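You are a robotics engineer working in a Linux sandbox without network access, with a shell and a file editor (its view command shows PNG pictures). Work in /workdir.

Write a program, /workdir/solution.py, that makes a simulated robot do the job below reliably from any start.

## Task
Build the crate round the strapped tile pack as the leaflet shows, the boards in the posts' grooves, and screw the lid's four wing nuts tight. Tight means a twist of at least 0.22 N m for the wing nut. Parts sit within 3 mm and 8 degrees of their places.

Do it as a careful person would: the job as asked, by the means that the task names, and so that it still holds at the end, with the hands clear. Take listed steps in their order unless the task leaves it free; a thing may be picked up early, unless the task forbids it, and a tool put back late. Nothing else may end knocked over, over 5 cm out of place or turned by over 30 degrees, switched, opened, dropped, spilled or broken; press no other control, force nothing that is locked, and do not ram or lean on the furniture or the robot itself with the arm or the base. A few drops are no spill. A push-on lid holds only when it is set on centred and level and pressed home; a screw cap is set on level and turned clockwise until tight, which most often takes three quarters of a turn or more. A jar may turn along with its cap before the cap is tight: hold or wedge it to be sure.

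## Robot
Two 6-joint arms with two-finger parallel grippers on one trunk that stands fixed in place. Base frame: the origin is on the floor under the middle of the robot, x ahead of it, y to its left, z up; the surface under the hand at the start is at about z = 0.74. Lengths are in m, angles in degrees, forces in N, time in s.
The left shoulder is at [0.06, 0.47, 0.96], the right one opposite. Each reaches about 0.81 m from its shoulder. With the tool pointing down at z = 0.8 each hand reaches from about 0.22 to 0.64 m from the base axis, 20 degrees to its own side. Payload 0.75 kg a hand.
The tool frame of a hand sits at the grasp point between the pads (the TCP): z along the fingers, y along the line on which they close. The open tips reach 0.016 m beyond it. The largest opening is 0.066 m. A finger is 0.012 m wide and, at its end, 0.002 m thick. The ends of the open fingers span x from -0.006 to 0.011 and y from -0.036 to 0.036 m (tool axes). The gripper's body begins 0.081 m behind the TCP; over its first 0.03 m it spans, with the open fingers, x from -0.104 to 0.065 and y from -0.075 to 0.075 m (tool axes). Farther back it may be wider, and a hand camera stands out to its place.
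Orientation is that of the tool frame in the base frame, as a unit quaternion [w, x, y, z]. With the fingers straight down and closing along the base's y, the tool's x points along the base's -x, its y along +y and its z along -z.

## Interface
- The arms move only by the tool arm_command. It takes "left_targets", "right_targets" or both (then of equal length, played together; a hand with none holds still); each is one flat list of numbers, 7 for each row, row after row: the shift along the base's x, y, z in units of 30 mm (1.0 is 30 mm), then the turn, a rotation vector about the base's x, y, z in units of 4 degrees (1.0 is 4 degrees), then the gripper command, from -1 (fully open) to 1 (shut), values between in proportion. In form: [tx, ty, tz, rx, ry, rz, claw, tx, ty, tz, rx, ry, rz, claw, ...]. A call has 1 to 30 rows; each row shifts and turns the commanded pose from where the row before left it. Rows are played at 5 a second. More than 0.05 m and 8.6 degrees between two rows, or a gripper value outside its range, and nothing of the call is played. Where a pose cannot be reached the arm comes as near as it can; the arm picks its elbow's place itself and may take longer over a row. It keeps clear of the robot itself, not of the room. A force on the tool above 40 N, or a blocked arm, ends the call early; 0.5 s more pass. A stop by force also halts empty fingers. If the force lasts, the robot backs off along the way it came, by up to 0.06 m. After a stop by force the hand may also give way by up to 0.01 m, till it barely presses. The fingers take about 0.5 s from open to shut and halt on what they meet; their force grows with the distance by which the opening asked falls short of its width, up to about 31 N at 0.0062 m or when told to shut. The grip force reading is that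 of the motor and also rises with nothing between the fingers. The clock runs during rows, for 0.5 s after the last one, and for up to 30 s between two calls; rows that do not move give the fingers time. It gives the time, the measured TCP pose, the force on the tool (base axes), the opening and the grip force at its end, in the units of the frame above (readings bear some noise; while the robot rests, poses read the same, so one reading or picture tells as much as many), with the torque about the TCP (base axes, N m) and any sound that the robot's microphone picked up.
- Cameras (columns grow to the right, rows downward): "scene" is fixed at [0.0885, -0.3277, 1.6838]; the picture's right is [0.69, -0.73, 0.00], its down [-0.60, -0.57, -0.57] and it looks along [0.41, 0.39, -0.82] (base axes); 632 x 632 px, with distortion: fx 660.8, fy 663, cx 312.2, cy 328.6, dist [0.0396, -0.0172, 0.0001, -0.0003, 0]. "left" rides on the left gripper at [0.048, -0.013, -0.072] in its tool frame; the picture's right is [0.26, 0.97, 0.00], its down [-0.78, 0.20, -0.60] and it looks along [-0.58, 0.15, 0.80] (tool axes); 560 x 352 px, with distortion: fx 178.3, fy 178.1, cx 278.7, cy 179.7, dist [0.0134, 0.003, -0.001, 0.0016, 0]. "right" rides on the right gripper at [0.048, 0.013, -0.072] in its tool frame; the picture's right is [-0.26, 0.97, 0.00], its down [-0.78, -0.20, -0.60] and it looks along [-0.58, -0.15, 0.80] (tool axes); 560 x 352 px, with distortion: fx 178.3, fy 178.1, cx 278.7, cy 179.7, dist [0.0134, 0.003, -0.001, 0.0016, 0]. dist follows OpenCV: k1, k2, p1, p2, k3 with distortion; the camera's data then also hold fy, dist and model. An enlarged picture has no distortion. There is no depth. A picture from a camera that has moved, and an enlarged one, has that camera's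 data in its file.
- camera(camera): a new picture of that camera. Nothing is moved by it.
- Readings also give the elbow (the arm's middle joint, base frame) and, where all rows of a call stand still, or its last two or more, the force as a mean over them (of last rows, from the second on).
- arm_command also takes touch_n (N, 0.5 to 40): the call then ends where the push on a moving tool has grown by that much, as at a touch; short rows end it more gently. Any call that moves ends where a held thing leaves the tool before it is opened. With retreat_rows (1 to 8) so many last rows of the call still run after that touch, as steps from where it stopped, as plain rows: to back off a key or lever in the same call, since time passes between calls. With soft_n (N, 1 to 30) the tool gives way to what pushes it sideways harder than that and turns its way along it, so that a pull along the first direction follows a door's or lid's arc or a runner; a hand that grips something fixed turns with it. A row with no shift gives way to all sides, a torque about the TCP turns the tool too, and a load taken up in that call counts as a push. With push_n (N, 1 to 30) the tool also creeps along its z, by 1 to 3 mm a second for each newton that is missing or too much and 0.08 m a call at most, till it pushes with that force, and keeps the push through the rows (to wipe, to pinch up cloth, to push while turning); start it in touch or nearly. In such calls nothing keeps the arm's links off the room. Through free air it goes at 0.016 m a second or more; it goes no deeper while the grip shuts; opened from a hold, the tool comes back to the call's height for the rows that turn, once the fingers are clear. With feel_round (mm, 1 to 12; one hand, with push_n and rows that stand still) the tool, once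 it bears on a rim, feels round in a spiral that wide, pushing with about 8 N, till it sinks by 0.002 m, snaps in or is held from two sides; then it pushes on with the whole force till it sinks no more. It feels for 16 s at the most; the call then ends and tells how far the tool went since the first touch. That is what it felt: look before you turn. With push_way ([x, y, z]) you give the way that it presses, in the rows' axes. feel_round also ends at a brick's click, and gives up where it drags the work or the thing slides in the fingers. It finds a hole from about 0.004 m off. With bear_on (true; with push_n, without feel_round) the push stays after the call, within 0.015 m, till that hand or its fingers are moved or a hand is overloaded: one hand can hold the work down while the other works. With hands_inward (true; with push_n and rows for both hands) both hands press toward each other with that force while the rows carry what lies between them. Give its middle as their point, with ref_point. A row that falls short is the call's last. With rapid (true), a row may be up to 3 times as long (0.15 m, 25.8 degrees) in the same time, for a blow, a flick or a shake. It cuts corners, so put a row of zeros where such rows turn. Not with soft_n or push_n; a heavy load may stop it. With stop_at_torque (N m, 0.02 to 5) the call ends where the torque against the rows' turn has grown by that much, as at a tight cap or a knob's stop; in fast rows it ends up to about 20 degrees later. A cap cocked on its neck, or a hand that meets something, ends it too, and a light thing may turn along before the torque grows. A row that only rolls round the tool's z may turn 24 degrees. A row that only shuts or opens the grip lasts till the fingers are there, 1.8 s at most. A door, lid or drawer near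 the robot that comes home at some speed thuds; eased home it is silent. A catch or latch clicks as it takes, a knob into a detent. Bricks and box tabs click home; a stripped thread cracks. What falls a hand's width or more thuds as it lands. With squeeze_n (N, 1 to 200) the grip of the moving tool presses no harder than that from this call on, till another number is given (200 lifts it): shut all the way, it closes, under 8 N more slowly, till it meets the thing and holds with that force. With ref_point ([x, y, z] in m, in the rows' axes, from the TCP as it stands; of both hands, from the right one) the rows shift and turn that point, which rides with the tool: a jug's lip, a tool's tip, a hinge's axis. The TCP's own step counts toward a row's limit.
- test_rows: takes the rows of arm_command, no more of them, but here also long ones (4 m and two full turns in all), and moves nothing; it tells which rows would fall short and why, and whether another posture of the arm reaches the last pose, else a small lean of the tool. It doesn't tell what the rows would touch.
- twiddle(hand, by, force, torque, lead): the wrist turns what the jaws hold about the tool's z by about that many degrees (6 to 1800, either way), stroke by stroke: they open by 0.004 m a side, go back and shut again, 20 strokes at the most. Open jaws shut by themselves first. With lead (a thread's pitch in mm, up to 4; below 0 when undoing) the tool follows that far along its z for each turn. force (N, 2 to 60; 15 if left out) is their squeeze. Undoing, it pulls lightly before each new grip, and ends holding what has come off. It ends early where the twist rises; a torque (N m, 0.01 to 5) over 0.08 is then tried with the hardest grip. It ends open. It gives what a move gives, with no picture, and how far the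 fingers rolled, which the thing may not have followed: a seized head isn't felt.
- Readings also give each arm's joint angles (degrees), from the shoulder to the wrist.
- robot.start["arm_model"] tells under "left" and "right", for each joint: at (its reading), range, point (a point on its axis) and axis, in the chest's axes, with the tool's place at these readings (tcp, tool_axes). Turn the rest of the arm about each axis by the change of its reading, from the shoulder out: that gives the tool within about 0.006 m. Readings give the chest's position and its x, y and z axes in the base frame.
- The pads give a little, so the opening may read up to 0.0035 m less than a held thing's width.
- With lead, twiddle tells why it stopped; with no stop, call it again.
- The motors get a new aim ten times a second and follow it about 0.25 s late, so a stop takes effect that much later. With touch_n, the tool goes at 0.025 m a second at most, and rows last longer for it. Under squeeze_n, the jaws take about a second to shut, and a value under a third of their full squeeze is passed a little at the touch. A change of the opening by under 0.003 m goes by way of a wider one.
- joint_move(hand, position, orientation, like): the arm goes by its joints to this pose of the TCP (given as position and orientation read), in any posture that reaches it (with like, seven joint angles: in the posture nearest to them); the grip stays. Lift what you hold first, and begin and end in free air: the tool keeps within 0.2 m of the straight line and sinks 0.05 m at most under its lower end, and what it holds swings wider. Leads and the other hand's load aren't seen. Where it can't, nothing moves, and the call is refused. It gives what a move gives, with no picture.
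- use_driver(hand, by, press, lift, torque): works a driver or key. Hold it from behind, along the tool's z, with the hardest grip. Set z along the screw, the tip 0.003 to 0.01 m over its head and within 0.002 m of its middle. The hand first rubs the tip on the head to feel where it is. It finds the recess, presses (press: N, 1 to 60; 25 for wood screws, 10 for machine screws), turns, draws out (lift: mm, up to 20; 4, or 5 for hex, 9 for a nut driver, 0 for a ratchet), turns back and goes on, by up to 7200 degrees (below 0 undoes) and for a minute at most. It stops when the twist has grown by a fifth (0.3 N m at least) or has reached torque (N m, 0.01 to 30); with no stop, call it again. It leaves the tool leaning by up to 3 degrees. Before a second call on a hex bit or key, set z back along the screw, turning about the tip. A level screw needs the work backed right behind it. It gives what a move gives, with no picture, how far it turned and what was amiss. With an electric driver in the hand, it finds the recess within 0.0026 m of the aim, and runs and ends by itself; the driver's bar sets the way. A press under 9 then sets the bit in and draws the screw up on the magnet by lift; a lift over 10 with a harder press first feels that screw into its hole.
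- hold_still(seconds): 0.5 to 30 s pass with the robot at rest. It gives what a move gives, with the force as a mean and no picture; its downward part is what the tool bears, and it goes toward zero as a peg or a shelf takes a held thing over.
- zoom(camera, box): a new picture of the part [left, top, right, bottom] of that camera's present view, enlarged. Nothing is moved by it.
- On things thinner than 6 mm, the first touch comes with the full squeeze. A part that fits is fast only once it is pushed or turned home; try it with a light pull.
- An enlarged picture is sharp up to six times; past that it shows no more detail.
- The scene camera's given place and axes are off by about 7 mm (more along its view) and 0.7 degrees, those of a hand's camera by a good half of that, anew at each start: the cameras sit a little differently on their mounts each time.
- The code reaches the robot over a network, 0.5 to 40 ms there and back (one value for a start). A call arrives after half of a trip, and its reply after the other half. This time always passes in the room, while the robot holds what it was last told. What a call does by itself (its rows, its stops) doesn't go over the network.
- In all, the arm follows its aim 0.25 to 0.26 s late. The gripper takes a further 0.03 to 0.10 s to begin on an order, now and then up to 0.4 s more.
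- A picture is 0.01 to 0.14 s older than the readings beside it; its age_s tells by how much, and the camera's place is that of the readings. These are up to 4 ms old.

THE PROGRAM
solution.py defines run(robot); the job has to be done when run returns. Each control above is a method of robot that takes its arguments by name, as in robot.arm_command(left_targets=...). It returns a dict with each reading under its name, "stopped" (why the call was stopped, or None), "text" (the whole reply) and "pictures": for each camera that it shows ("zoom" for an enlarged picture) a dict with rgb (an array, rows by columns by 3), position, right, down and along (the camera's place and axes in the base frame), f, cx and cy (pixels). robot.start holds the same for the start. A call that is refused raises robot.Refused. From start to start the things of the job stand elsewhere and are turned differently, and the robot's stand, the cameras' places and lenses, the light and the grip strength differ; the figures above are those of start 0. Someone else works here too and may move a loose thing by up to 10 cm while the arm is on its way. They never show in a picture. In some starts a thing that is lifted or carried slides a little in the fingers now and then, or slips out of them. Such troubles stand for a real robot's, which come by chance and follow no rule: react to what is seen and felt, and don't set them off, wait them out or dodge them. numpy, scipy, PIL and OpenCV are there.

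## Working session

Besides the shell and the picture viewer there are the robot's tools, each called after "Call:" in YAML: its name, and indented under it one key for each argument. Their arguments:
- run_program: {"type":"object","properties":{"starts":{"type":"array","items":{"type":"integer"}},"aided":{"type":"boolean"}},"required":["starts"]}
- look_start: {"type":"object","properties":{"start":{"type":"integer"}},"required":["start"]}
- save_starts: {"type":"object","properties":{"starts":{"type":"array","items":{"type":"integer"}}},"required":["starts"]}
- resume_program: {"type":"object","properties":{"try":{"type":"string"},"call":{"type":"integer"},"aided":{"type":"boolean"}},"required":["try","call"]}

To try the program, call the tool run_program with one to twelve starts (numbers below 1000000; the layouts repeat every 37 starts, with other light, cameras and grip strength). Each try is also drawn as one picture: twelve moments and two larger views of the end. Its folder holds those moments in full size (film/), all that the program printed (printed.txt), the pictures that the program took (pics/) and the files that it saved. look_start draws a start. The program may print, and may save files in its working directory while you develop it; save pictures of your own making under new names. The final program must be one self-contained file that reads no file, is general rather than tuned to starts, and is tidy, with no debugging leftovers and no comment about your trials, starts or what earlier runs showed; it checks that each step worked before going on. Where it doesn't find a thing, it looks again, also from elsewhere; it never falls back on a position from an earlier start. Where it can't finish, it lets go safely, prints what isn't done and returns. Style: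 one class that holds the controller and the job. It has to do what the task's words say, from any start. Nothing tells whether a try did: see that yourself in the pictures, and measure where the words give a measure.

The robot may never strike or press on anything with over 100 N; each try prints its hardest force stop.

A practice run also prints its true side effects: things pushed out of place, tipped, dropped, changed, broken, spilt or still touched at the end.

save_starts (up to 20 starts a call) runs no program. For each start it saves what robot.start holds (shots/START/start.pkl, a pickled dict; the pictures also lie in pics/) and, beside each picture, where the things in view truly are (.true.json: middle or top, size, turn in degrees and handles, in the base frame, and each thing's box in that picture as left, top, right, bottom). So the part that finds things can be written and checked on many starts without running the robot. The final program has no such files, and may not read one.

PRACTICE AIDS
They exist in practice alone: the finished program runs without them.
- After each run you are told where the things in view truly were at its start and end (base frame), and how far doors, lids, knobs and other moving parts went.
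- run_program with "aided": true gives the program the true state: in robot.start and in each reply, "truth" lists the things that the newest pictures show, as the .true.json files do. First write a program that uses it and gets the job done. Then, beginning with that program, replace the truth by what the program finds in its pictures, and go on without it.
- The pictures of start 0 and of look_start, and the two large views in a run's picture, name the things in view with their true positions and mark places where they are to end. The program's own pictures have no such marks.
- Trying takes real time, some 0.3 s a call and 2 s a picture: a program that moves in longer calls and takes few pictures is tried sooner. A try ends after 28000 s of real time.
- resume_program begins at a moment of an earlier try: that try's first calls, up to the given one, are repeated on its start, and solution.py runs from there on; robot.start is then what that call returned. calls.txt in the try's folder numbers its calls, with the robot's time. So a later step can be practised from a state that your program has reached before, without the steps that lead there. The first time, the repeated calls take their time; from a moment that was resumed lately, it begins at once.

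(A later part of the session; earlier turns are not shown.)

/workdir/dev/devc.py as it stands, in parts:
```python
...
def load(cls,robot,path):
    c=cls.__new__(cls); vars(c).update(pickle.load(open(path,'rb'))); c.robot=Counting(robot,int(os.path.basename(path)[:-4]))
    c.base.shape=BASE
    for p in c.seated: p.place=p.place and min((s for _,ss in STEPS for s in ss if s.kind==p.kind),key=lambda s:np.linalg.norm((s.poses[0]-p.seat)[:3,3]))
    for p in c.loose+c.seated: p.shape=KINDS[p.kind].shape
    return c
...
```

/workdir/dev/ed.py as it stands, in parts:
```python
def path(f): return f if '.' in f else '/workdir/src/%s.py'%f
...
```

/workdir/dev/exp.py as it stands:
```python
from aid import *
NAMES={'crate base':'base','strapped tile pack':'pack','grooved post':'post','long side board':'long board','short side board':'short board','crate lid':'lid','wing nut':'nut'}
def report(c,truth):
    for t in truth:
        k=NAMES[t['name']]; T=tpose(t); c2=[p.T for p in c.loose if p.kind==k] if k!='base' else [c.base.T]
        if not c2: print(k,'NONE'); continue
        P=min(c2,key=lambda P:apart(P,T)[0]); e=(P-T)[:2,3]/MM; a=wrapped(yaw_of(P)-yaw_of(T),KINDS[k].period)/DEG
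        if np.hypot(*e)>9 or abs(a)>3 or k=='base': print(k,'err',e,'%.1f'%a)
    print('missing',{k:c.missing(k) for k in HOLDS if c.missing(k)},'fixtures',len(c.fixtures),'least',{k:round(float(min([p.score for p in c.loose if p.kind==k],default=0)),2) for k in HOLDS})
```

```bash
cd /workdir; cat src/h_job.py; cat dev/devc.py dev/whole.py dev/short.py
```

```text
    # ------------------------------------------------------------ the wing nuts

    def start_nut(self, put):
        """Turns the held nut, which is pressed on its rod, into the thread, and checks that before it is let go."""
        arm, part, angle = put.arm, put.arm.held, STROKE[1] - put.arm.read[5]
        self.roll(arm, angle, 12 * DEG)
        if not self.errors_at_mouth(put)[0].inside:
            self.roll(arm, -angle, 12 * DEG)
            raise RuntimeError("the nut has not taken the thread")
        self.let_go(arm, arm.hold.opening)
        self.count_seated(part, put)
        self.slack = Record(part=part, put=put, strokes=0, tight=False)

    def over_nut(self, put, wrist):
        """The upright tool pose, with the wrist at that angle, that has the fingertips beside the wings and clear of the lid."""
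        T = pointing(apply(self.base.T, put.S[:3, 3] + 0.024 * UP), 0, 0)
        return T @ pose(R=turn_z(wrist + put.arm.offsets[5] - joints_for(put.arm.stand, T)[5]))

    def set_spanner(self, put):
        """Turns the open jaws back and closes them half way, so that they stand beside the nut's wings like a spanner."""
        arm = put.arm
        for wrist in STROKE[0] + np.array([0, 70]) * DEG:
            self.set_gap(arm, put.hold.opening)
            if not arm.aim_known:
                self.renew_aim(arm)
            self.roll(arm, wrist - arm.read[5], 22 * DEG)
            self.come_over(arm, self.over_nut(put, wrist), tolerance=1.5 * MM, tries=4)
            self.set_gap(arm, 0.026)
            if arm.gap < 0.03:
                return

    def hold_crate(self, put):
        """Presses on the lid with the free hand's fingertips, if there is room, so that the crate does not turn with the nut."""
        arm, heights, places = put.arm.other, height_map(self.things(), (8, 5)), []
        busy = swept_balls(put.arm, [self.over_nut(put, wrist) for wrist in np.linspace(*STROKE, 8)])
        for spot, heading, tilt in itertools.product(apply(self.base.T, PRESS_SPOTS), range(0, 360, 15), (35, 50, 62)):
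            goal = pointing(spot, heading * DEG, tilt * DEG) @ pose(-FINGERTIP)
            q = self.reach(arm, raised(goal, 0.04)) is not None and self.reach(arm, goal)
            if np.ndim(q) and q[2] > BENT:
                room, points = room_between(arm_balls(arm.stand, q), busy), arm_points(arm.stand, q, 0)
                if room > 0.025 and rise_to_clear(heights, points[np.linalg.norm(points - spot, axis=1) > 0.03]) < 0:
                    places.append(Record(goal=goal, cost=stretch_cost(q[2]) + 0.1 / room + (q[3] / (70 * DEG)) ** 2 + tilt / 40))
        for place in easiest_first(places)[:16:5]:
            with contextlib.suppress(RuntimeError):
                arm.claw = claw_for(4 * MM)
                self.travel(arm, raised(place.goal, 0.04), other_yields=False)
                self.come_over(arm, raised(place.goal, 0.008), tolerance=3 * MM, tries=2)
                self.slide(arm, raised(place.goal, -0.012), 0.003)
                return self.trace("hold", arm, place)

    def run_down(self, nut):
        """Turns a nut, stroke by stroke and slowly toward the end, until the twist is well over what is asked."""
        put, arm, idle = nut.put, nut.put.arm, []
        for _ in range(16):
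            self.set_spanner(put)
            nut.strokes += 1
            stopped = self.roll(arm, STROKE[1] - arm.read[5], (16 if nut.strokes <= QUICK_STROKES else 3.7) * DEG, stop_at_torque=0.2)
            self.trace("stroke", arm, put, stopped)
            free, twists = np.median(idle) if idle else 0.07, []
            if not stopped and arm.twist < free + 0.2:
                idle.append(arm.twist)
                continue
            self.send([(arm, [self.aim_for(arm, joints_for(arm.stand, self.over_nut(put, arm.read[5])), 0)])])
            while len(twists) < 16 and arm.read[5] < 162 * DEG:
                self.roll(arm, 1.8 * DEG, DEG)
                self.trace("stroke", arm, put, None)
                twists.append(arm.twist - free)
                if twists[-1] > TWIST or (np.array(twists) > TWIST - 0.05).sum() > 3:
                    return self.trace("tight", arm.twist, free)
            if len(twists) > 8 and np.median(twists[-8:]) > 0.15:
                return self.trace("tight", "plateau", free)
        raise RuntimeError("the nut does not get tight")

    def tighten(self, nut):
        """Tightens a nut that has taken the thread, and checks that it is down on the lid."""
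        put, arm, spread = nut.put, nut.put.arm, spread_of(1, 3, 0.5, 12)
        if nut.strokes or apart(self.tool(arm), self.over_nut(put, 0))[0] > 0.025:
            arm.claw = claw_for(put.hold.opening)
            self.attend(put, *(raised(self.over_nut(put, STROKE[0]), height) for height in (0.035, 0)))
            self.measure(put, nut.part, spread)
        if not nut.tight:
            self.hold_crate(put)
            self.run_down(nut)
            nut.part.seat = pose(put.S[:3, 3], turn_z(yaw_of(inverse(self.base.T) @ self.tool(arm)) + WING_LAG))
            nut.tight = True
            self.set_gap(arm, put.hold.opening)
            self.slide(arm, raised(self.tool(arm), 0.035), 0.008)
            self.attend(put, self.tool(arm), self.tool(arm))
        nut.tight = self.sits(put, nut.part, spread)
        if not nut.tight:
            raise RuntimeError("the nut is not down on the lid")
        nut.part.place, self.slack = put.seat, None

    # ------------------------------------------------------------ sliding the base into reach

    def ways_to_station(self):
        """Paths along the table that end with all rods of the base in reach from straight above, the best first."""
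        start = np.array([*self.base.T[:2, 3], yaw_of(self.base.T)])
        steps = np.stack(np.meshgrid(np.arange(-36, 7), np.arange(-26, 27), np.arange(-20, 21), indexing="ij"), axis=-1)
        places, first = (start + steps * [0.01, 0.01, 5 * DEG]).reshape(-1, 3), np.flatnonzero(~steps.any(-1))[0]
        small = [part for part in self.loose if part.kind in ("post", "nut")]
        room = room_map(without(self.things(self.base), *small), 0)
        rim = np.array([point for point in footprint(BASE) if (np.abs(point) > BASE.high[:2] - MM).any()])
        rooms = np.concatenate([looked_up(room, spread_on_table(some, rim)).min(1) for some in np.array_split(places, 20)])
        overhang = self.front - spread_on_table(places, BASE.corners)[..., 0].min(1)
        allowed = (rooms > min(0.006, rooms[first] - MM)) & (overhang < max(0.022, overhang[first] + MM))
        tolls = np.where(allowed, 0.03 + 1e-5 / (rooms + MM) ** 2, np.inf)
        costs, before = cheapest_paths(tolls.reshape(steps.shape[:3]), first)
        shoulders = np.array([arm.stand[:2, 3] for arm in self.arms])
        rods = np.linalg.norm(spread_on_table(places, BASE.rods)[:, :, None] - shoulders, axis=3).min(2).max(1)
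        middle = np.linalg.norm(places[:, None, :2] - shoulders, axis=2).max(1)
        costs += np.maximum(rods - 0.5, 0) ** 2 * 500 + np.maximum(rods - 0.535, 0) ** 2 * 4000
        costs += np.maximum(middle - 0.56, 0) * 15 + 0.04 / (rooms + 0.01)
        costs += np.maximum(overhang, 0) * 20 + np.abs(places[:, 2] - start[2]) * 0.5 + np.where(rods < 0.564, 0, np.inf)
        costs[first] -= 1.5
        ways = []
        for last in np.argsort(costs)[:300]:
            cells = [last]
            while before[cells[0]] >= 0:
                cells.insert(0, before[cells[0]])
            swept = spread_on_table(places[cells[1:]], rim)
            hits = [part for part in small if np.linalg.norm(swept - part.T[:2, 3], axis=2).min(initial=1) < 0.036]
            ways.append(Record(cost=costs[last] + 0.5 * len(hits), path=[on_table(*place) for place in places[cells]], hits=hits))
        return easiest_first(ways)

    def pinches_for(self, path):
        """For each arm a hold on a rod of the base, and the joint angles with which it follows the path; or None.

        Where the tools cannot turn as far as the base does, the rods turn between the fingers.
        """
        heights, own_heights = height_map(self.things(), ROOMY), height_map([self.base], ROOMY)
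        holds = [way for arm in self.arms for way in easiest_first(
            Record(arm=arm, hold=hold, cost=self.take_effort(arm, hold, path[0], heights)) for hold in ROD_HOLDS)]
        for lag in (0, 0.5, 1):
            ways = {arm.hand: [] for arm in self.arms}
            for way in holds:
                rod, stand = pose([*way.hold.corner, 0]), way.arm.stand
                poses = [T @ rod @ pose(R=turn_z(lag * yaw_of(inverse(T) @ path[0]))) @ inverse(rod) @ way.hold.G for T in path]
                way.joints = [joints_for(stand, T) for T in poses]
                if (all(map(within_reach, way.joints)) and self.reach(way.arm, raised(poses[-1], 0.04)) is not None
                        and all(rise_to_clear(own_heights, apply(path[0] @ inverse(T), arm_points(stand, q, way.hold.opening))) < 0
                                for T, q in zip(path[::-3], way.joints[::-3]))):
                    way.balls = [arm_balls(stand, q) for q in way.joints[:1] + way.joints[::-3]]
                    ways[way.arm.hand].append(way)
            for left, right in sorted(itertools.product(*ways.values()), key=lambda pair: pair[0].cost + pair[1].cost):
                if left.hold.corner != right.hold.corner and all(room_between(a, b) > 0.02 for a, b in zip(left.balls, right.balls)):
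                    return left, right
        return None

    def slide_base(self, path, pinches):
        """Takes the base by two of its rods and slides it along the path."""
        for k, way in enumerate(pinches):
            self.hover(way.arm, self.base, way.hold, other_yields=k == 0)
        for way in pinches:
            self.grasp(way.arm, self.base, way.hold)
        self.follow(*((way.arm, way.joints[1:]) for way in pinches), learn=0)
        self.base.T = path[-1]
        for way in pinches:
            self.set_gap(way.arm, way.hold.opening)
        for way in pinches:
            self.slide(way.arm, raised(self.tool(way.arm), 0.04), 0.008)
        self.refit(pinches[0].arm, self.base)

    def bring_base(self):
        """Slides the base to where the hands can work on all of it, and stands small parts out of its way first."""
        for way in self.ways_to_station()[::10]:
            pinches = len(way.path) > 1 and self.pinches_for(way.path)
            if pinches is not None:
                break
        else:
            raise RuntimeError("there is no way to bring the base into reach")
        self.trace("station", way, pinches)
        crate = Record(shape=CRATE, T=way.path[-1])
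        taken = [crate, *(Record(shape=BASE, T=T) for T in way.path)]
        heights = height_map([*self.things(self.base), crate], ROOMY)
        nuts = [part for part in without(self.loose, *way.hits) if part.kind == "nut" and not self.ways_to_take(part, heights)]
        parts = way.hits + nuts
        while parts:
            self.make_room(parts, taken)
            parts = without(parts, self.relay(self.easiest_relay(parts, taken=taken)))
        if pinches:
            self.slide_base(way.path, pinches)

    # ------------------------------------------------------------ the job

    def free_seats(self, seats):
        return without(seats, *(part.place for part in self.seated))

    def within_grasp(self, parts, puts):
        """A plan to take one of the parts straight to a seat; first stands one elsewhere if that makes it much easier."""
        for _ in range(3):
            plan = self.direct_plan(parts, puts)
            detour = self.easiest_relay(parts, puts, limit=plan.take.cost + plan.put.cost - 0.5 if plan else np.inf)
            if plan and not detour:
                return plan
            leaning = [Record(arm=puts[0].arm, hold=hold, cost=hold.cost) for hold in HOLDS[parts[0].kind] if hold.tilt in (30, 60)]
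            parts = [self.relay(detour or self.easiest_relay(parts, leaning))]
        raise RuntimeError("the %s is out of reach" % parts[0].kind)

    def fill_seat(self, seats):
        """Puts one part into one of the seats."""
        if not self.slack:
            seats = [seat for seat in seats if seat.kind == seats[0].kind]
            parts = [part for part in self.loose if part.kind == seats[0].kind]
            self.make_room(parts)
            puts = self.ways_to_seat(seats)
            if not puts:
                raise RuntimeError("no %s can be brought to its place" % seats[0].kind)
            plan = self.within_grasp(parts, puts)
            self.trace("plan", plan)
            self.pick(plan.take.arm, plan.part, plan.take.hold)
            self.approach(plan.put)
            goal = self.enter(plan.put)
            if plan.part.kind != "nut":
                return self.let_down(plan.put, goal)
            self.start_nut(plan.put)
        return self.tighten(self.slack)

    def prepare(self):
        self.scan_for_base()
        self.learn_arms()

    def empty_hands(self):
        """Stands what a hand holds on the table, and opens fingers that are shut on nothing."""
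        for arm in self.arms:
            if arm.held:
                self.rise(arm)
                hold = Record(**{**vars(arm.hold), "G": raised(standing_hold(arm), 0.008)})
                plan = self.relay_plan(arm.held, [Record(arm=arm, hold=hold, cost=0)])
                if plan is None:
                    raise RuntimeError("there is no room to put the %s down" % arm.held.kind)
                self.set_down(arm, plan.T)
            elif arm.claw == 1:
                self.set_gap(arm, arm.gap + 0.02)

    def persist(self, step):
        """Takes a step. Where it goes wrong, empties the hands, looks for what is lost, and takes it anew."""
        for _ in range(5):
            try:
                if self.lost is self.base:
                    self.find_crate()
                self.empty_hands()
                if self.lost:
                    self.search()
                return step()
            except (RuntimeError, ValueError, self.robot.Refused) as error:
                self.trace("trouble", error)
                trouble = error
        raise RuntimeError(trouble)

    def stand_clear(self):
        for arm in self.arms:
            self.park(arm)

    def build(self):
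        """Does the whole job, or else stops safely and tells what is not done."""
        try:
            for step in (self.prepare, self.survey, self.find_front, self.bring_base):
                self.persist(step)
            for _, seats in STEPS:
                while self.free_seats(seats):
                    self.persist(lambda: self.fill_seat(self.free_seats(seats)))
        except RuntimeError as error:
            print("Not done: %s, because %s." % (", ".join(name for name, seats in STEPS if self.free_seats(seats)), error))
        self.lost = None
        try:
            self.persist(self.stand_clear)
        except RuntimeError as error:
            print("The hands are not parked, because %s." % error)


def run(robot):
    CrateBuilder(robot).build()
from exp import *
import os,sys
class Counting:
    def __init__(s,robot,n=0): s._r=robot; s.n=n; s.start=robot.start; s.Refused=robot.Refused; s.time=robot.start['time']; s.last=robot.start
    def __getattr__(s,k):
        f=getattr(s._r,k)
        def g(*a,**kw):
            s.n+=1; r=f(*a,**kw); s.time=r.get('time',s.time); s.last=r if 'left_contact_force' in r else s.last; s.truth=r.get('truth') or getattr(s,'truth',None); return r
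        return g
def dump(c):
    os.makedirs('ck',exist_ok=True)
    pickle.dump({k:v for k,v in vars(c).items() if k not in('robot','log')},open('ck/%d.pkl'%c.robot.n,'wb'))
def load(cls,robot,path):
    c=cls.__new__(cls); vars(c).update(pickle.load(open(path,'rb'))); c.robot=Counting(robot,int(os.path.basename(path)[:-4]))
    c.base.shape=BASE
    for p in c.seated: p.place=p.place and min((s for _,ss in STEPS for s in ss if s.kind==p.kind),key=lambda s:np.linalg.norm((s.poses[0]-p.seat)[:3,3]))
    for p in c.loose+c.seated: p.shape=KINDS[p.kind].shape
    return c
def f1(x): return np.array2string(np.asarray(x,float),precision=1,suppress_small=True,separator=' ').replace('\n','')
def pc(A,B):
    x=pose_change(inverse(A)@B); return f1(x[:3]/MM)+f1(x[3:]/DEG)
class Dev(CrateBuilder):
    pics=True; keep=False
    def say(c,*a,loud=False):
        open('log.txt','a').write(' '.join(map(str,['%d %.0fs'%(c.robot.n,c.robot.time),*a]))+'\n')
        if loud: print('%d %.0fs'%(c.robot.n,c.robot.time),*a,flush=True)
    def shot(c,tag,ims,n=2):
        if c.pics:
            os.makedirs('dbg',exist_ok=True); save('dbg/%04d_%s.jpg'%(c.robot.n,tag),ims,n)
    def trace(c,tag,*a):
        if tag=='calibrated': c.say(a[0].hand,a[1],'err max %.1f'%a[2].max())
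        elif tag=='survey': pickle.dump([slim(v) for v in a[0] if v],open('survey%d.pkl'%c.robot.n,'wb'))
        elif tag=='over': c.say('  over',f1(a[0]/MM),f1(a[1]/DEG))
        elif tag=='refit':
            v,part,fit,others=a; c.say('refit',part.kind,pc(part.T,fit.T),'%.2f/%.2f/%d'%(fit.score,fit.weakest,fit.count)); c.shot(tag,[draw(v,fit.shape,fit.T,others=others)],1)
        elif tag=='grip':
            v,arm,fit=a; c.say('grip',arm.hand,pc(c.load(arm).T,fit.T),'%.2f/%.2f/%d'%(fit.score,fit.weakest,fit.count)); c.shot(tag,[draw(v,fit.shape,fit.T)],1)
        elif tag=='measure':
            fits,things,others,views,arm=a
            if c.keep or fits[1].shape.high[2]<0.035: os.makedirs('ms',exist_ok=True); pickle.dump(dict(things=things,others=others,views=[slim(v) for v in views],tool=c.tool(arm),hold=arm.hold),open('ms/%d.pkl'%c.robot.n,'wb'))
            c.say('measure',' | '.join(pc(t.T,f.T)+' %.2f/%d'%(f.score,f.count) for f,t in zip(fits,things)),'cam',pc(c.camera(c.arms[0]) if apart(c.camera(c.arms[0]),fits[0].views[-1].camera)[0]<0.05 else c.camera(c.arms[1]),fits[0].views[-1].camera))
            ims=[]
            if c.pics:
                for v in fits[0].views:
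                    im=v.rgb.copy()
                    for k,f in enumerate(fits): draw(v,f.shape,f.T,im,[(0,255,255),(0,255,0),(255,0,255),(255,0,255)][min(k,3)],others=[*others,*fits[:k],*fits[k+1:]])
                    ims.append(im)
            c.shot(tag,ims)
        elif tag=='seated': c.say('seated',pc(a[1],a[0].T),'%.2f'%a[0].score)
        elif tag in('align','grasp','shut','down'): c.say(tag,f1(np.asarray(a[0])/MM))
        elif tag=='hold':
            arm,pl=a; c.say('hold',arm.hand,pc(pl.goal,c.tool(arm)),'dz %.1f'%((c.tool(arm)-pl.goal)[2,3]/MM),'F',c.robot.last[arm.hand+'_contact_force'],'cost %.1f'%pl.cost,f1(apply(inverse(c.base.T)@pl.goal,FINGERTIP)/MM),'tilt %.0f'%(np.arccos(-pl.goal[2,2])/DEG))
        elif tag=='sight': pass
        elif tag=='stock':
            name,guess,close,fit,others=a; c.say('stock',name,f1([*fit.T[:2,3]/MM,yaw_of(fit.T)/DEG]),'wide %.2f/%.2f close %.2f/%.2f n %.2f'%(guess.score,guess.weakest,fit.score,fit.weakest,fit.count/len(fit.shape.points)))
            os.makedirs('st',exist_ok=True); pickle.dump(dict(name=name,guess=Record(T=guess.T,score=guess.score),close=slim(close),T=fit.T,score=fit.score,weakest=fit.weakest,n=fit.count/len(fit.shape.points),others=others),open('st/%d.pkl'%c.robot.n,'wb'))
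        elif tag=='plan':
            p=a[0]; dump(c); c.say('PLAN',p.part.kind,p.put.arm.hand,'tilt',p.put.hold.tilt,f1(p.put.S[:3,3]/MM),'from',f1(p.part.T[:2,3]/MM),'short %.0f cost %.1f'%(p.put.short/MM,p.cost))
        elif tag=='relay':
            p=a[0]; dump(c); c.say('RELAY',p.part.kind,p.take.arm.hand,'tilt',p.take.hold.tilt,f1(p.part.T[:2,3]/MM),f1(p.T[:2,3]/MM),'cost %.1f'%p.cost)
        elif tag=='station':
            w,pins=a; dump(c); c.say('STATION',*[f1([*T[:2,3]/MM,yaw_of(T)/DEG]) for T in (w.path[0],w.path[-1])],'cost %.1f'%w.cost,[p.kind for p in w.hits],[(p.hold.corner,'%.1f'%p.cost) for p in pins or []],'front %.3f'%c.front)
        elif tag=='stroke':
            arm,put,st=a; c.say('stroke',f1((c.tool(arm)[:3,3]-apply(c.base.T,put.S[:3,3]))/MM),'q5 %.0f twist %.2f gap %.1f'%(arm.read[5]/DEG,arm.twist,arm.gap/MM),st or '')
        elif tag=='trouble':
            import traceback; c.say('TROUBLE',a[0],[f.name for f in traceback.extract_tb(a[0].__traceback__)][1:],loud=True)
        else: c.say(tag,*a)
def begin(robot,cls=Dev):
    if robot.start['time']>0: return load(cls,robot,open('/workdir/dev/resume.txt').read().strip())
    return cls(Counting(robot))
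import sys; sys.path.insert(0,'/workdir/dev')
from devc import *
def run(robot):
    c=begin(robot); t=time.process_time()
    try: c.build()
    finally:
        dump(c); c.say('seated',len(c.seated),'cpu %.0f'%(time.process_time()-t),loud=True)
import sys; sys.path.insert(0,'/workdir/dev')
from devc import *
def run(robot):
    c=begin(robot); t=time.process_time(); c.keep=True
    if len(STEPS)==6: del STEPS[2:4]
    try: c.build()
    finally:
        dump(c); c.say('seated',len(c.seated),'cpu %.0f'%(time.process_time()-t),loud=True)
```

```bash
cd /workdir; ls runs | tr '\n' ' '; echo; grep -h TROUBLE runs/0[34]*/log.txt | sed 's/^[0-9]* [0-9]*s TROUBLE //' | cut -d'[' -f1 | sort | uniq -c | sort -rn; grep -l "slipped\|has slid" runs/*/log.txt; for d in runs/04[0-5]*; do echo $d $(tail -1 $d/log.txt | cut -c1-100); done
```

```text
040_start26 041_start14 042_start1 042_start11 042_start14 042_start15 042_start17 042_start26 042_start3 042_start4 042_start7 042_start9 043_start1 043_start11 043_start13 043_start26 044_start18 044_start19 044_start21 044_start22 044_start23 044_start24 044_start27 044_start28 045_start21 045_start22 045_start23 045_start31 046_start23 
     17 the crate is not to be seen 
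     16 there is no room to put the nut down 
     15 the crate is not where it was 
      9 the left arm was stopped on its way 
      8 it found no way there; nothing moved 
      7 the nut is not where it was 
      7 the nut has slid in the fingers 
      7 the nut does not get tight 
      5 there is no way to bring the nut into reach 
      5 the nut does not go in 
      4 the short board is not where it was 
      4 the right arm was stopped on its way 
      4 not all parts are to be seen: long board 
      3 the right arm has met something 
      3 the nut is not down on the lid 
      3 the lid is not where it was 
      3 the left arm met something 
      3 the left arm has met something 
      2 the post is not where it was 
      2 the long board has slid in the fingers 
      2 not all parts are to be seen: short board 
      1 the short board has slid in the fingers 
      1 the right arm met something 
      1 the post sticks on its way down 
      1 the post has slid in the fingers 
      1 the pack has slipped out of the fingers 
      1 the pack has slid in the fingers 
      1 the long board is not where it was 
      1 the lid has slipped out of the fingers 
      1 no free way for the right arm 
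      1 no free way for the left arm 
runs/043_start11/log.txt
runs/043_start26/log.txt
runs/044_start21/log.txt
runs/044_start24/log.txt
runs/044_start27/log.txt
runs/044_start28/log.txt
runs/040_start26 262 351s stopped stopped in row 5 (left hand): the force on the tool passed its limit at 40 N (the r
runs/041_start14 1128 1201s lifted mine [ -2. -5.4 163.6] yaw 0.82 z [25.4 -1.7 -0.2 26.9] TRUE lid [ -3. -1. 145.
runs/042_start1 1374 1660s seated 15 cpu 197
runs/042_start11 874 1183s seated 15 cpu 163
runs/042_start14 852 1154s seated 14 cpu 150
runs/042_start15 394 534s seated 4 cpu 51
runs/042_start17 472 652s seated 4 cpu 76
runs/042_start26 1129 1495s seated 15 cpu 146
runs/042_start3 965 1312s seated 15 cpu 171
runs/042_start4 978 1299s seated 14 cpu 141
runs/042_start7 753 953s seated 10 cpu 99
runs/042_start9 1213 1481s seated 12 cpu 159
runs/043_start1 906 1493s seated 7 cpu 88
runs/043_start11 754 1077s seated 8 cpu 122
runs/043_start13 933 1350s seated 8 cpu 120
runs/043_start26 641 875s seated 7 cpu 107
runs/044_start18 1279 1852s seated 18 cpu 140
runs/044_start19 1310 1884s seated 18 cpu 136
runs/044_start21 1386 1870s seated 16 cpu 186
runs/044_start22 1203 1718s seated 17 cpu 138
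runs/044_start23 990 1350s seated 14 cpu 151
runs/044_start24 1456 2125s seated 18 cpu 140
runs/044_start27 1241 1786s seated 18 cpu 138
runs/044_start28 1292 1930s seated 18 cpu 142
runs/045_start21 998 1449s seated 15 cpu 165
runs/045_start22 1264 1867s seated 18 cpu 125
runs/045_start23 1049 1364s seated 10 cpu 126
runs/045_start31 1410 2107s seated 18 cpu 151
```

```bash
cd /workdir/dev; cat t_rod.py; cat ed.py; python3 - <<'E'
import pickle,glob,sys
sys.path.insert(0,'.')
from devc import *
for d in ('045_start22','045_start31','045_start21'):
    fs=sorted(glob.glob('../runs/%s/ck/*.pkl'%d),key=lambda f:int(os.path.basename(f)[:-4]))
    tr=np.array([[a.trim/DEG for a in pickle.load(open(f,'rb'))['arms']] for f in fs])
    print(d); print(np.abs(tr).max(0).round(1)); print(np.median(tr,0).round(1))
E
```

```text
from devc import *
import glob
posts=[Record(shape=KINDS['post'].shape,seat=s.poses[0]) for s in STEPS[1][1]]
lid=Record(shape=KINDS['lid'].shape,seat=STEPS[4][1][0].poses[0])
def rodshape():
    return make_shape(circle(0,0,151,3,24),[solid(-2.6,2.6,-2.6,2.6,140,150.9)],1,[(0,0,140,149.5,3.7)])
ROD=rodshape()
for f in sorted(glob.glob('../runs/043_start*/ms/*.pkl'),key=lambda f:(f.split('/')[2],int(f.split('/')[-1][:-4]))):
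    d=pickle.load(open(f,'rb')); th=d['things']
    if th[1].shape.high[2]>0.021: continue
    views=[fat(v) for v in d['views']]; start=th[0].T
    R=(4,2,1,0.6,0.4)
    base,fit=fit_things(views,th,R,d['others'])
    p=apply(inverse(base.T),fit.T[:3,3]); c=min(CORNERS,key=lambda c:np.hypot(*(p[:2]/MM-c))); c=np.array([*c,0])*MM
    o=[f[12:].replace('/ms/',' '),'z %.1f'%(p[2]/MM),'rigid',f1((p-c)[:2]/MM)]
    shape=CrateBuilder.crate_shape(posts)
    b,fi,l=fit_things(views,[Record(shape=shape,T=start,spread=th[0].spread),th[1],*built_on(start,[lid])],R,d['others'])
    o+=['| sep',f1((apply(inverse(b.T),fi.T[:3,3])-c)[:2]/MM),'lid',f1(pose_change(inverse(b.T@lid.seat)@l.T)[[0,1,2,5]]/[MM,MM,MM,DEG])]
    r=fit_shape(b.views,ROD,b.T@pose(c),spread_of(1,0.3,0.1,0.1),(1.5,0.8,0.4),[fi,l])
    o+=['| rod',f1(apply(inverse(r.T),fi.T[:3,3])[:2]/MM),'%.2f/%d'%(r.score,r.count)]
    print(*o)
def path(f): return f if '.' in f else '/workdir/src/%s.py'%f
def sub(f,pairs):
    f=path(f); s=open(f).read()
    for a,b in pairs:
        assert a in s,(f,a)
        s=s.replace(a,b)
    open(f,'w').write(s)
def cut(f,a,b,new):
    f=path(f); s=open(f).read(); i=s.index(a); j=len(s) if b is None else s.index(b,i)
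    open(f,'w').write(s[:i]+new+s[j:])
045_start22
[[0.2 0.9 1.4 0.5 1.1 0.6]
 [1.6 1.3 3.  3.6 2.2 2.6]]
[[ 0.  -0.3  0.4 -0.  -0.1 -0. ]
 [-0.  -0.2  0.4  0.1 -0.3 -0.2]]
045_start31
[[0.3 1.  1.2 0.4 0.7 0.5]
 [0.7 1.2 5.6 2.4 4.5 0.8]]
[[ 0.  -0.  -0.  -0.1  0.1  0.2]
 [-0.1 -0.5  0.7  0.1 -0.  -0.3]]
045_start21
[[0.2 0.7 0.8 0.3 0.6 0.4]
 [1.  1.4 1.3 0.7 0.7 0.6]]
[[ 0.2 -0.1 -0.2  0.   0.1 -0. ]
 [-0.2 -0.6  0.5  0.3  0.1 -0.1]]
```

```bash
cd /workdir; grep -B6 "slipped\|has slid" runs/04[34]*/log.txt | cut -c1-200 | head -120; grep -n "align\|over" runs/045_start31/log.txt | tail -60 | cut -c1-160
```

```text
runs/043_start11/log.txt-660 966s   over [[ 2.  -1.   0.4]] [0.2 0.3 0. ]
runs/043_start11/log.txt-661 968s   over [[ 0.6  0.3 -0.5]] [-0.   0.2 -0. ]
runs/043_start11/log.txt-662 968s refit nut [0.5 0.2 0.6][-0.2  0.2 -1. ] 0.34/0.25/103
runs/043_start11/log.txt-663 970s grasp [-0.8  0.5 -0.4]
runs/043_start11/log.txt-664 971s shut 2.6
runs/043_start11/log.txt-666 972s grip left [ 2.9 -0.2 -8. ][-0.  -4.7 -0. ] 0.33/0.00/26
runs/043_start11/log.txt:666 972s TROUBLE the nut has slid in the fingers ['<lambda>', 'fill_seat', 'within_grasp', 'relay', 'pick', 'insist_on_grip']
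--
runs/043_start11/log.txt-681 991s   over [[-1.2  1.1 -2.4]] [-0.1 -0.4  0.1]
runs/043_start11/log.txt-682 993s   over [[-0.7  0.6 -1.9]] [ 0.  -0.1  0.2]
runs/043_start11/log.txt-683 993s refit nut [0.5 0.2 0.8][-0.3  0.3 -1.1] 0.36/0.24/104
runs/043_start11/log.txt-684 994s grasp [-1.1  0.5 -0.4]
runs/043_start11/log.txt-685 995s shut 2.7
runs/043_start11/log.txt-687 997s grip left [  0.9  -0.3 -10.7][ 0.  -5.5  0. ] 0.32/0.03/29
runs/043_start11/log.txt:687 997s TROUBLE the nut has slid in the fingers ['<lambda>', 'fill_seat', 'within_grasp', 'relay', 'pick', 'insist_on_grip']
--
runs/043_start11/log.txt-700 1013s   over [[-1.   1.2 -2.3]] [-0.1 -0.4  0.2]
runs/043_start11/log.txt-701 1015s   over [[-0.5  0.3 -1.3]] [-0.2 -0.   0.2]
runs/043_start11/log.txt-702 1015s refit nut [0.7 0.1 0.6][-0.1  0.3 -1.1] 0.37/0.25/104
runs/043_start11/log.txt-703 1017s grasp [-4.7  1.5 -2. ]
runs/043_start11/log.txt-704 1018s shut 2.8
runs/043_start11/log.txt-706 1019s grip left [-0.6 -0.  -6.5][-0. -2.  0.] 0.31/0.04/35
runs/043_start11/log.txt:706 1019s TROUBLE the nut has slid in the fingers ['<lambda>', 'fill_seat', 'within_grasp', 'relay', 'pick', 'insist_on_grip']
--
runs/043_start11/log.txt-718 1033s   over [[-0.5  0.2 -2.7]] [-0.1 -0.1 -0.1]
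runs/043_start11/log.txt-719 1035s   over [[ 0.4 -0.  -1. ]] [ 0.  -0.3 -0. ]
runs/043_start11/log.txt-720 1035s refit nut [0.5 0.1 0.3][-0.2  0.2 -1.4] 0.33/0.21/103
runs/043_start11/log.txt-721 1036s grasp [-0.  -0.2 -0. ]
runs/043_start11/log.txt-722 1037s shut 2.9
runs/043_start11/log.txt-724 1039s grip left [ -0.7  -0.  -10. ][ 0.  -1.2 -0. ] 0.31/0.00/22
runs/043_start11/log.txt:724 1039s TROUBLE the nut has slid in the fingers ['<lambda>', 'fill_seat', 'within_grasp', 'relay', 'pick', 'insist_on_grip']
--
runs/043_start11/log.txt-738 1055s   over [[ 0.3  0.2 -3. ]] [-0.2 -0.   0.2]
runs/043_start11/log.txt-739 1057s   over [[0.6 0.1 0.1]] [-0.   0.2 -0. ]
runs/043_start11/log.txt-740 1057s refit nut [0.4 0.2 0.6][-0.2  0.2 -1.5] 0.33/0.22/102
runs/043_start11/log.txt-741 1059s grasp [-0.3  0.7 -0.2]
runs/043_start11/log.txt-742 1060s shut 2.7
runs/043_start11/log.txt-744 1061s grip left [ 2.8 -0.2 -7.5][ 0.  -4.3 -0. ] 0.37/0.00/21
runs/043_start11/log.txt:744 1061s TROUBLE the nut has slid in the fingers ['<lambda>', 'fill_seat', 'within_grasp', 'relay', 'pick', 'insist_on_grip']
--
runs/043_start26/log.txt-630 860s grip right [-0.5 -0.1  0.2][-0.2  0.  -0. ] 0.53/0.42/116
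runs/043_start26/log.txt-633 860s measure [-0.1  0.3  0.4][0.1 0.  0. ] 0.53/1733 | [-0.3  0.2 -0.6][ 0.3  0.  -0. ] 0.50/390 cam [0. 0. 0.][0. 0. 0.]
runs/043_start26/log.txt-633 860s align [[-0.3 -0.5  5.3]]
runs/043_start26/log.txt-636 871s grip right [-0.5  2.5  1.2][12.7 -0.   0. ] 0.59/0.37/116
runs/043_start26/log.txt-639 871s measure [-0.2  0.5  0.5][0.2 0.1 0. ] 0.53/1709 | [-0.4 -0.2 -0.5][-1.7 -0.   0. ] 0.52/386 cam [0. 0. 0.][0. 0. 0.]
runs/043_start26/log.txt-639 871s align [[-0.1 -0.8 -0.1]]
runs/043_start26/log.txt:640 874s TROUBLE the nut has slid in the fingers ['<lambda>', 'fill_seat', 'enter', 'insist_on_grip']
--
runs/044_start21/log.txt-632 806s measure [0.1 0.6 0.9][0.1 0.  0.2] 0.49/1240 | [ 0.2 -0.3 -3.4][-0.2  0.7  0.3] 0.40/700 | [-0.7 -0.2  1.1][0.1 0.1 1. ] 0.63/637 | [0.2 0.2 1. ][-0.1  0.4 -2.2] 0.61
runs/044_start21/log.txt-632 806s align [[-0.2 -0.3 -1. ] [-0.2  0.2 -2.9]]
runs/044_start21/log.txt-634 810s   over [[-0.   0.3  0.1] [-0.1  0.3 -0. ]] [-0.1  0.1 -0. ]
runs/044_start21/log.txt-635 810s grip right [ 0.4 -0.4  0.3][-0.2 -0.1  0.1] 0.41/0.00/184
runs/044_start21/log.txt-638 810s measure [0.2 0.5 0.8][ 0.1 -0.   0.2] 0.48/1266 | [-0.4 -0.3 -0.4][-0.2  0.2  0.2] 0.45/673 | [-0.7 -0.   1. ][0.3 0.2 0.8] 0.64/656 | [0.  0.  0.9][-0.2  0.5 -1.7] 0
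runs/044_start21/log.txt-638 810s align [[0.  0.4 4.9] [0.  0.2 5. ]]
runs/044_start21/log.txt:638 810s TROUBLE the short board has slid in the fingers ['<lambda>', 'fill_seat', 'enter', 'insist_on_grip']
--
runs/044_start21/log.txt-1094 1478s align [[-1.1  1.6  1.1]]
runs/044_start21/log.txt-1095 1480s   over [[-1.   0.8  0.9]] [0.2 0.  0. ]
runs/044_start21/log.txt-1096 1482s   over [[ 0.2 -0.4 -0.6]] [ 0. -0. -0.]
runs/044_start21/log.txt-1097 1482s grip left [ 0.8 -0.8  2.3][-8.2 -0.  -0. ] 0.32/0.20/108
runs/044_start21/log.txt-1100 1482s measure [-0.2  1.4 -1.4][-0.3  0.3  0.5] 0.48/551 | [ 0.2  0.2 -1.1][ 1.3 -0.1 -0. ] 0.28/424 | [0.1 0.6 1.4][-0.3  0.5 -0.3] 0.69/611 cam [0. 0. 0.][0. 0. 0.]
runs/044_start21/log.txt-1100 1482s align [[ 0.3 -1.4  6.3]]
runs/044_start21/log.txt:1100 1482s TROUBLE the nut has slid in the fingers ['<lambda>', 'fill_seat', 'enter', 'insist_on_grip']
--
runs/044_start24/log.txt-304 397s grasp [-1.5  0.2 -0.6]
runs/044_start24/log.txt-305 398s shut 29.
runs/044_start24/log.txt-307 400s grip left [-0.2 -0.5  0.6][-0.1  0.4  0. ] 0.75/0.64/282
runs/044_start24/log.txt-311 410s grip left [  1.1  -0.3 -27.9][ 0.2 -0.5 -0.1] 0.70/0.65/290
runs/044_start24/log.txt-314 410s measure [ 0.1 -0.1  0.7][-0.  -0.1  0. ] 0.66/2260 | [ 1.2 -0.  -0.1][ 0.  -0.5 -0.3] 0.66/1037 cam [0. 0. 0.][0. 0. 0.]
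runs/044_start24/log.txt-314 410s align [[0.3 1.8 0. ]]
runs/044_start24/log.txt:315 412s TROUBLE the post has slid in the fingers ['<lambda>', 'fill_seat', 'enter', 'insist_on_grip']
--
runs/044_start24/log.txt-858 1140s   over [[-0.2 -0.3  0.9]] [-0.1 -0.1  0.2]
runs/044_start24/log.txt-859 1140s refit lid [-0.   0.2  0. ][ 0.3 -0.  -0. ] 0.60/0.33/181
runs/044_start24/log.txt-860 1141s grasp [ 0.2  0.6 -0.8]
runs/044_start24/log.txt-861 1142s shut 21.5
runs/044_start24/log.txt-863 1144s grip right [-0.3  0.   0.6][-0.  -0.  -0.2] 0.57/0.27/138
runs/044_start24/log.txt-865 1150s stopped stopped in row 2 (right hand): the held thing left the tool; the commanded pose is now the measured one
runs/044_start24/log.txt:868 1158s TROUBLE the lid has slipped out of the fingers ['<lambda>', 'fill_seat', 'enter', 'errors_at_mouth', 'measure', 'check_grip', 'load', 'lose']
--
runs/044_start27/log.txt-656 815s   over [[ 0.3 -0.7 -0.1] [ 0.3 -0.9 -0.4]] [-0.  -0.2 -0.1]
runs/044_start27/log.txt-657 817s   over [[-0.1 -0.7  1.1] [-0.1 -1.1  0.6]] [-0.3 -0.2 -0.1]
runs/044_start27/log.txt-658 819s   over [[ 0.  -0.2  0.2] [ 0.  -0.5  0.6]] [-0.1  0.2 -0.1]
runs/044_start27/log.txt-659 819s grip left [-6.3  0.1 -5.5][ 0.1 16.7  0.1] 0.32/0.00/147
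runs/044_start27/log.txt-662 819s measure [ 0.1 -0.3  0.8][ 0.  -0.1 -0.1] 0.30/1178 | [2.4 0.1 0.3][ 0.  -0.3  0.2] 0.29/859 | [0.6 0.4 0.5][-0.2 -0.3  2.8] 0.68/331 | [-0.4 -0.9  1. ][-0.3  0.1 -1. 
runs/044_start27/log.txt-662 819s align [[ -1.2   0.3  16.6] [ -6.5   1.4 -19.9]]
runs/044_start27/log.txt:663 823s TROUBLE the long board has slid in the fingers ['<lambda>', 'fill_seat', 'enter', 'insist_on_grip']
--
runs/044_start27/log.txt-696 877s   over [[ 1.2 -0.6  1.4] [ 1.2 -0.2  1.9]] [-0.3  0.2  0.4]
runs/044_start27/log.txt-697 879s   over [[ 1.  -0.8  1.6] [ 1.  -0.6  2.2]] [-0.3  0.3  0.3]
runs/044_start27/log.txt-698 880s   over [[0.3 0.4 1.6] [0.3 0.6 2.1]] [-0.   0.2  0.1]
runs/044_start27/log.txt-699 880s grip left [-7.  -0.1  1. ][-0.1 12.6  0.1] 0.35/0.00/138
runs/044_start27/log.txt-702 880s measure [-0.2 -0.5  1.1][ 0.  0. -0.] 0.37/1174 | [ 0.9 -0.  -0.2][-0.2  0.2  0.2] 0.32/840 | [ 0.4 -0.1  1.2][-0.2 -0.2  2.5] 0.70/346 | [-0.5 -0.9  1.3][-0.2  0.2 -
runs/044_start27/log.txt-702 880s align [[ -5.1   0.5  18.3] [ -8.4  -0.1 -10.4]]
runs/044_start27/log.txt:703 883s TROUBLE the long board has slid in the fingers ['<lambda>', 'fill_seat', 'enter', 'insist_on_grip']
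--
runs/044_start28/log.txt-192 247s grasp [0.3 0.5 1. ]
runs/044_start28/log.txt-193 248s shut 23.7
runs/044_start28/log.txt-195 250s grip left [ 0.7  0.5 -0.1][ 0.1 -0.6 -0. ] 0.33/0.01/295
runs/044_start28/log.txt-201 272s grip left [  0.2  -1.  -19. ][ 0.1 -0.2 -0. ] 0.36/0.26/303
runs/044_start28/log.txt-204 272s measure [0.  0.2 0. ][ 0.3  0.  -0. ] 0.63/2459 | [-0.6 -1.1 -3.2][-0.2  1.3 -0.4] 0.31/859 cam [0. 0. 0.][0. 0. 0.]
runs/044_start28/log.txt-204 272s align [[ 8.2 -0.8  2. ] [ 8.1 -1.6  4.4]]
runs/044_start28/log.txt:204 272s TROUBLE the pack has slid in the fingers ['<lambda>', 'fill_seat', 'enter', 'insist_on_grip']
runs/044_start28/log.txt-209 290s stopped stopped in row 4 (left hand): the held thing left the tool; the commanded pose is now the measured one
runs/044_start28/log.txt:211 292s TROUBLE the pack has slipped out of the fingers ['empty_hands', 'set_down', 'check_grip', 'load', 'lose']
684:1240 1839s   over [[-0.8 -0.5  0.1]] [-0.1  0.1  0.1]
685:1241 1841s   over [[-0.1 -1.   0.5]] [ 0.  -0.1  0.1]
686:1242 1843s   over [[ 0.7 -0.2  1.3]] [-0.1  0.   0.1]
687:1243 1845s   over [[-0.2 -0.1 -0.5]] [-0.1  0.1  0.1]
690:1247 1845s align [[-0.9 -1.6  5.7]]
691:1248 1847s   over [[0.3 0.2 0. ]] [ 0.2 -0.  -0.1]
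694:1252 1847s align [[1.  1.4 4.8]]
695:1253 1849s   over [[ 1.2 -1.2  3.8]] [-0.3 -0.4 -0. ]
696:1254 1851s   over [[ 0.2  1.3 -2.4]] [0.  0.4 0. ]
697:1255 1852s   over [[-1.4  0.6 -2.5]] [0.3 0.2 0.1]
698:1256 1854s   over [[-0.5  0.1 -2.6]] [ 0.1  0.4 -0. ]
699:1257 1856s   over [[-0.8  0.3 -2. ]] [ 0.2 -0.1  0. ]
700:1258 1858s   over [[ 0.   0.8 -0.7]] [ 0.   0.2 -0. ]
701:1259 1860s   over [[-1.   0.1  0.1]] [0.2 0.1 0. ]
704:1263 1860s align [[-1.6 -1.5  5.5]]
705:1264 1862s   over [[ 0.5 -0.3 -0.9]] [-0.2  0.2 -0.1]
706:1265 1863s   over [[ 0.3 -0.2  2.3]] [ 0.1 -0.3 -0.1]
707:1266 1865s   over [[-0.9 -0.  -1. ]] [ 0.2 -0.  -0.1]
708:1267 1867s   over [[ 1.   0.6 -0.1]] [0. 0. 0.]
709:1268 1868s   over [[-0.6 -0.3 -0.4]] [-0.  -0.1 -0. ]
710:1269 1870s   over [[-0.2  0.6 -0.5]] [-0.   0.1  0. ]
713:1273 1870s align [[0.3 2.2 5. ]]
714:1274 1872s   over [[-0.8  0.1  0.7]] [ 0.2 -0.2  0. ]
715:1275 1874s   over [[ 1.1  0.4 -1.2]] [-0.1  0.1 -0. ]
716:1276 1876s   over [[ 0.2  0.1 -0.3]] [-0.   0.2 -0.1]
719:1280 1876s align [[ 0.  -1.5  5.8]]
720:1281 1878s   over [[-0.5  0.6 -0.5]] [-0.2  0.1  0. ]
721:1282 1880s   over [[ 0.8 -0.6  0.3]] [0.  0.1 0. ]
722:1283 1881s   over [[ 0.8 -0.3  0.1]] [ 0.2  0.1 -0.1]
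723:1284 1883s   over [[ 0.6  0.4 -0.8]] [ 0.2  0.  -0. ]
724:1285 1885s   over [[ 0.9 -0.3  2.4]] [-0.   0.  -0.1]
725:1286 1886s   over [[-1.4  0.1 -1. ]] [ 0.2 -0.   0.1]
726:1287 1888s   over [[-0.2 -0.1 -0.5]] [-0.1 -0.1  0.1]
729:1291 1888s align [[0.3 2.  5. ]]
730:1292 1890s   over [[-0.9 -1.1 -0.2]] [ 0.1 -0.2  0.2]
731:1293 1892s   over [[ 0.5  0.7 -0.2]] [ 0.  -0.  -0.2]
732:1294 1894s   over [[1.8 0.9 1.2]] [-0.3  0.  -0. ]
733:1295 1896s   over [[ 0.3 -0.4 -0.2]] [-0.  -0.  -0.1]
736:1299 1896s align [[-0.2 -1.9  5.6]]
737:1300 1898s   over [[ 0.5  0.3 -0.7]] [-0.1  0.1 -0.1]
738:1301 1899s   over [[-0.7 -1.2 -0.2]] [ 0.1 -0.1 -0. ]
739:1302 1901s   over [[0.3 0.  0.6]] [-0.   0.1 -0.2]
742:1306 1901s align [[0.5 0.4 4. ]]
745:1311 1903s align [[0.1 1.  1.1]]
748:1317 1913s align [[-0.1 -0.9 -2.4]]
751:1322 1919s align [[ 0.3 -0.6 -3.9]]
752:1327 1932s   over [[-0.1  1.  -1.6]] [ 0.3  0.1 -3.4]
754:1332 1940s   over [[-0.5  2.  -2.3]] [ 0.1 -0.   0.1]
755:1333 1942s   over [[-0.2 -0.2  2. ]] [0.3 0.1 0. ]
757:1338 1952s   over [[-0.3 -0.7 -0.1]] [0.1 0.2 0.1]
759:1343 1961s   over [[0.9 0.7 3. ]] [-0.2 -0.1 -0.2]
760:1344 1963s   over [[-0.4 -0.4 -0.9]] [ 0.2 -0.1 -0.1]
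762:1349 1972s   over [[-0.4  0.8 -2.5]] [0.3 0.  0. ]
764:1354 1982s   over [[ 0.4 -0.8  0.2]] [-0.2 -0.2  0.2]
766:1359 1991s   over [[-0.2  0.6  1.5]] [-0.   0.1 -0. ]
768:1364 2000s   over [[-0.7  0.3 -1.7]] [-0.  -0.   0.1]
770:1369 2010s   over [[ 0.5 -0.1  0.2]] [ 0.1  0.1 -0.1]
772:1374 2020s   over [[ 0.5 -0.7 -0.6]] [-0.2 -0.1  0. ]
774:1379 2029s   over [[0.7 0.1 2.4]] [-0.2  0.2  0.1]
776:1385 2048s   over [[-0.6  0.6 -2. ]] [ 0.2 -0.2 -0. ]
```

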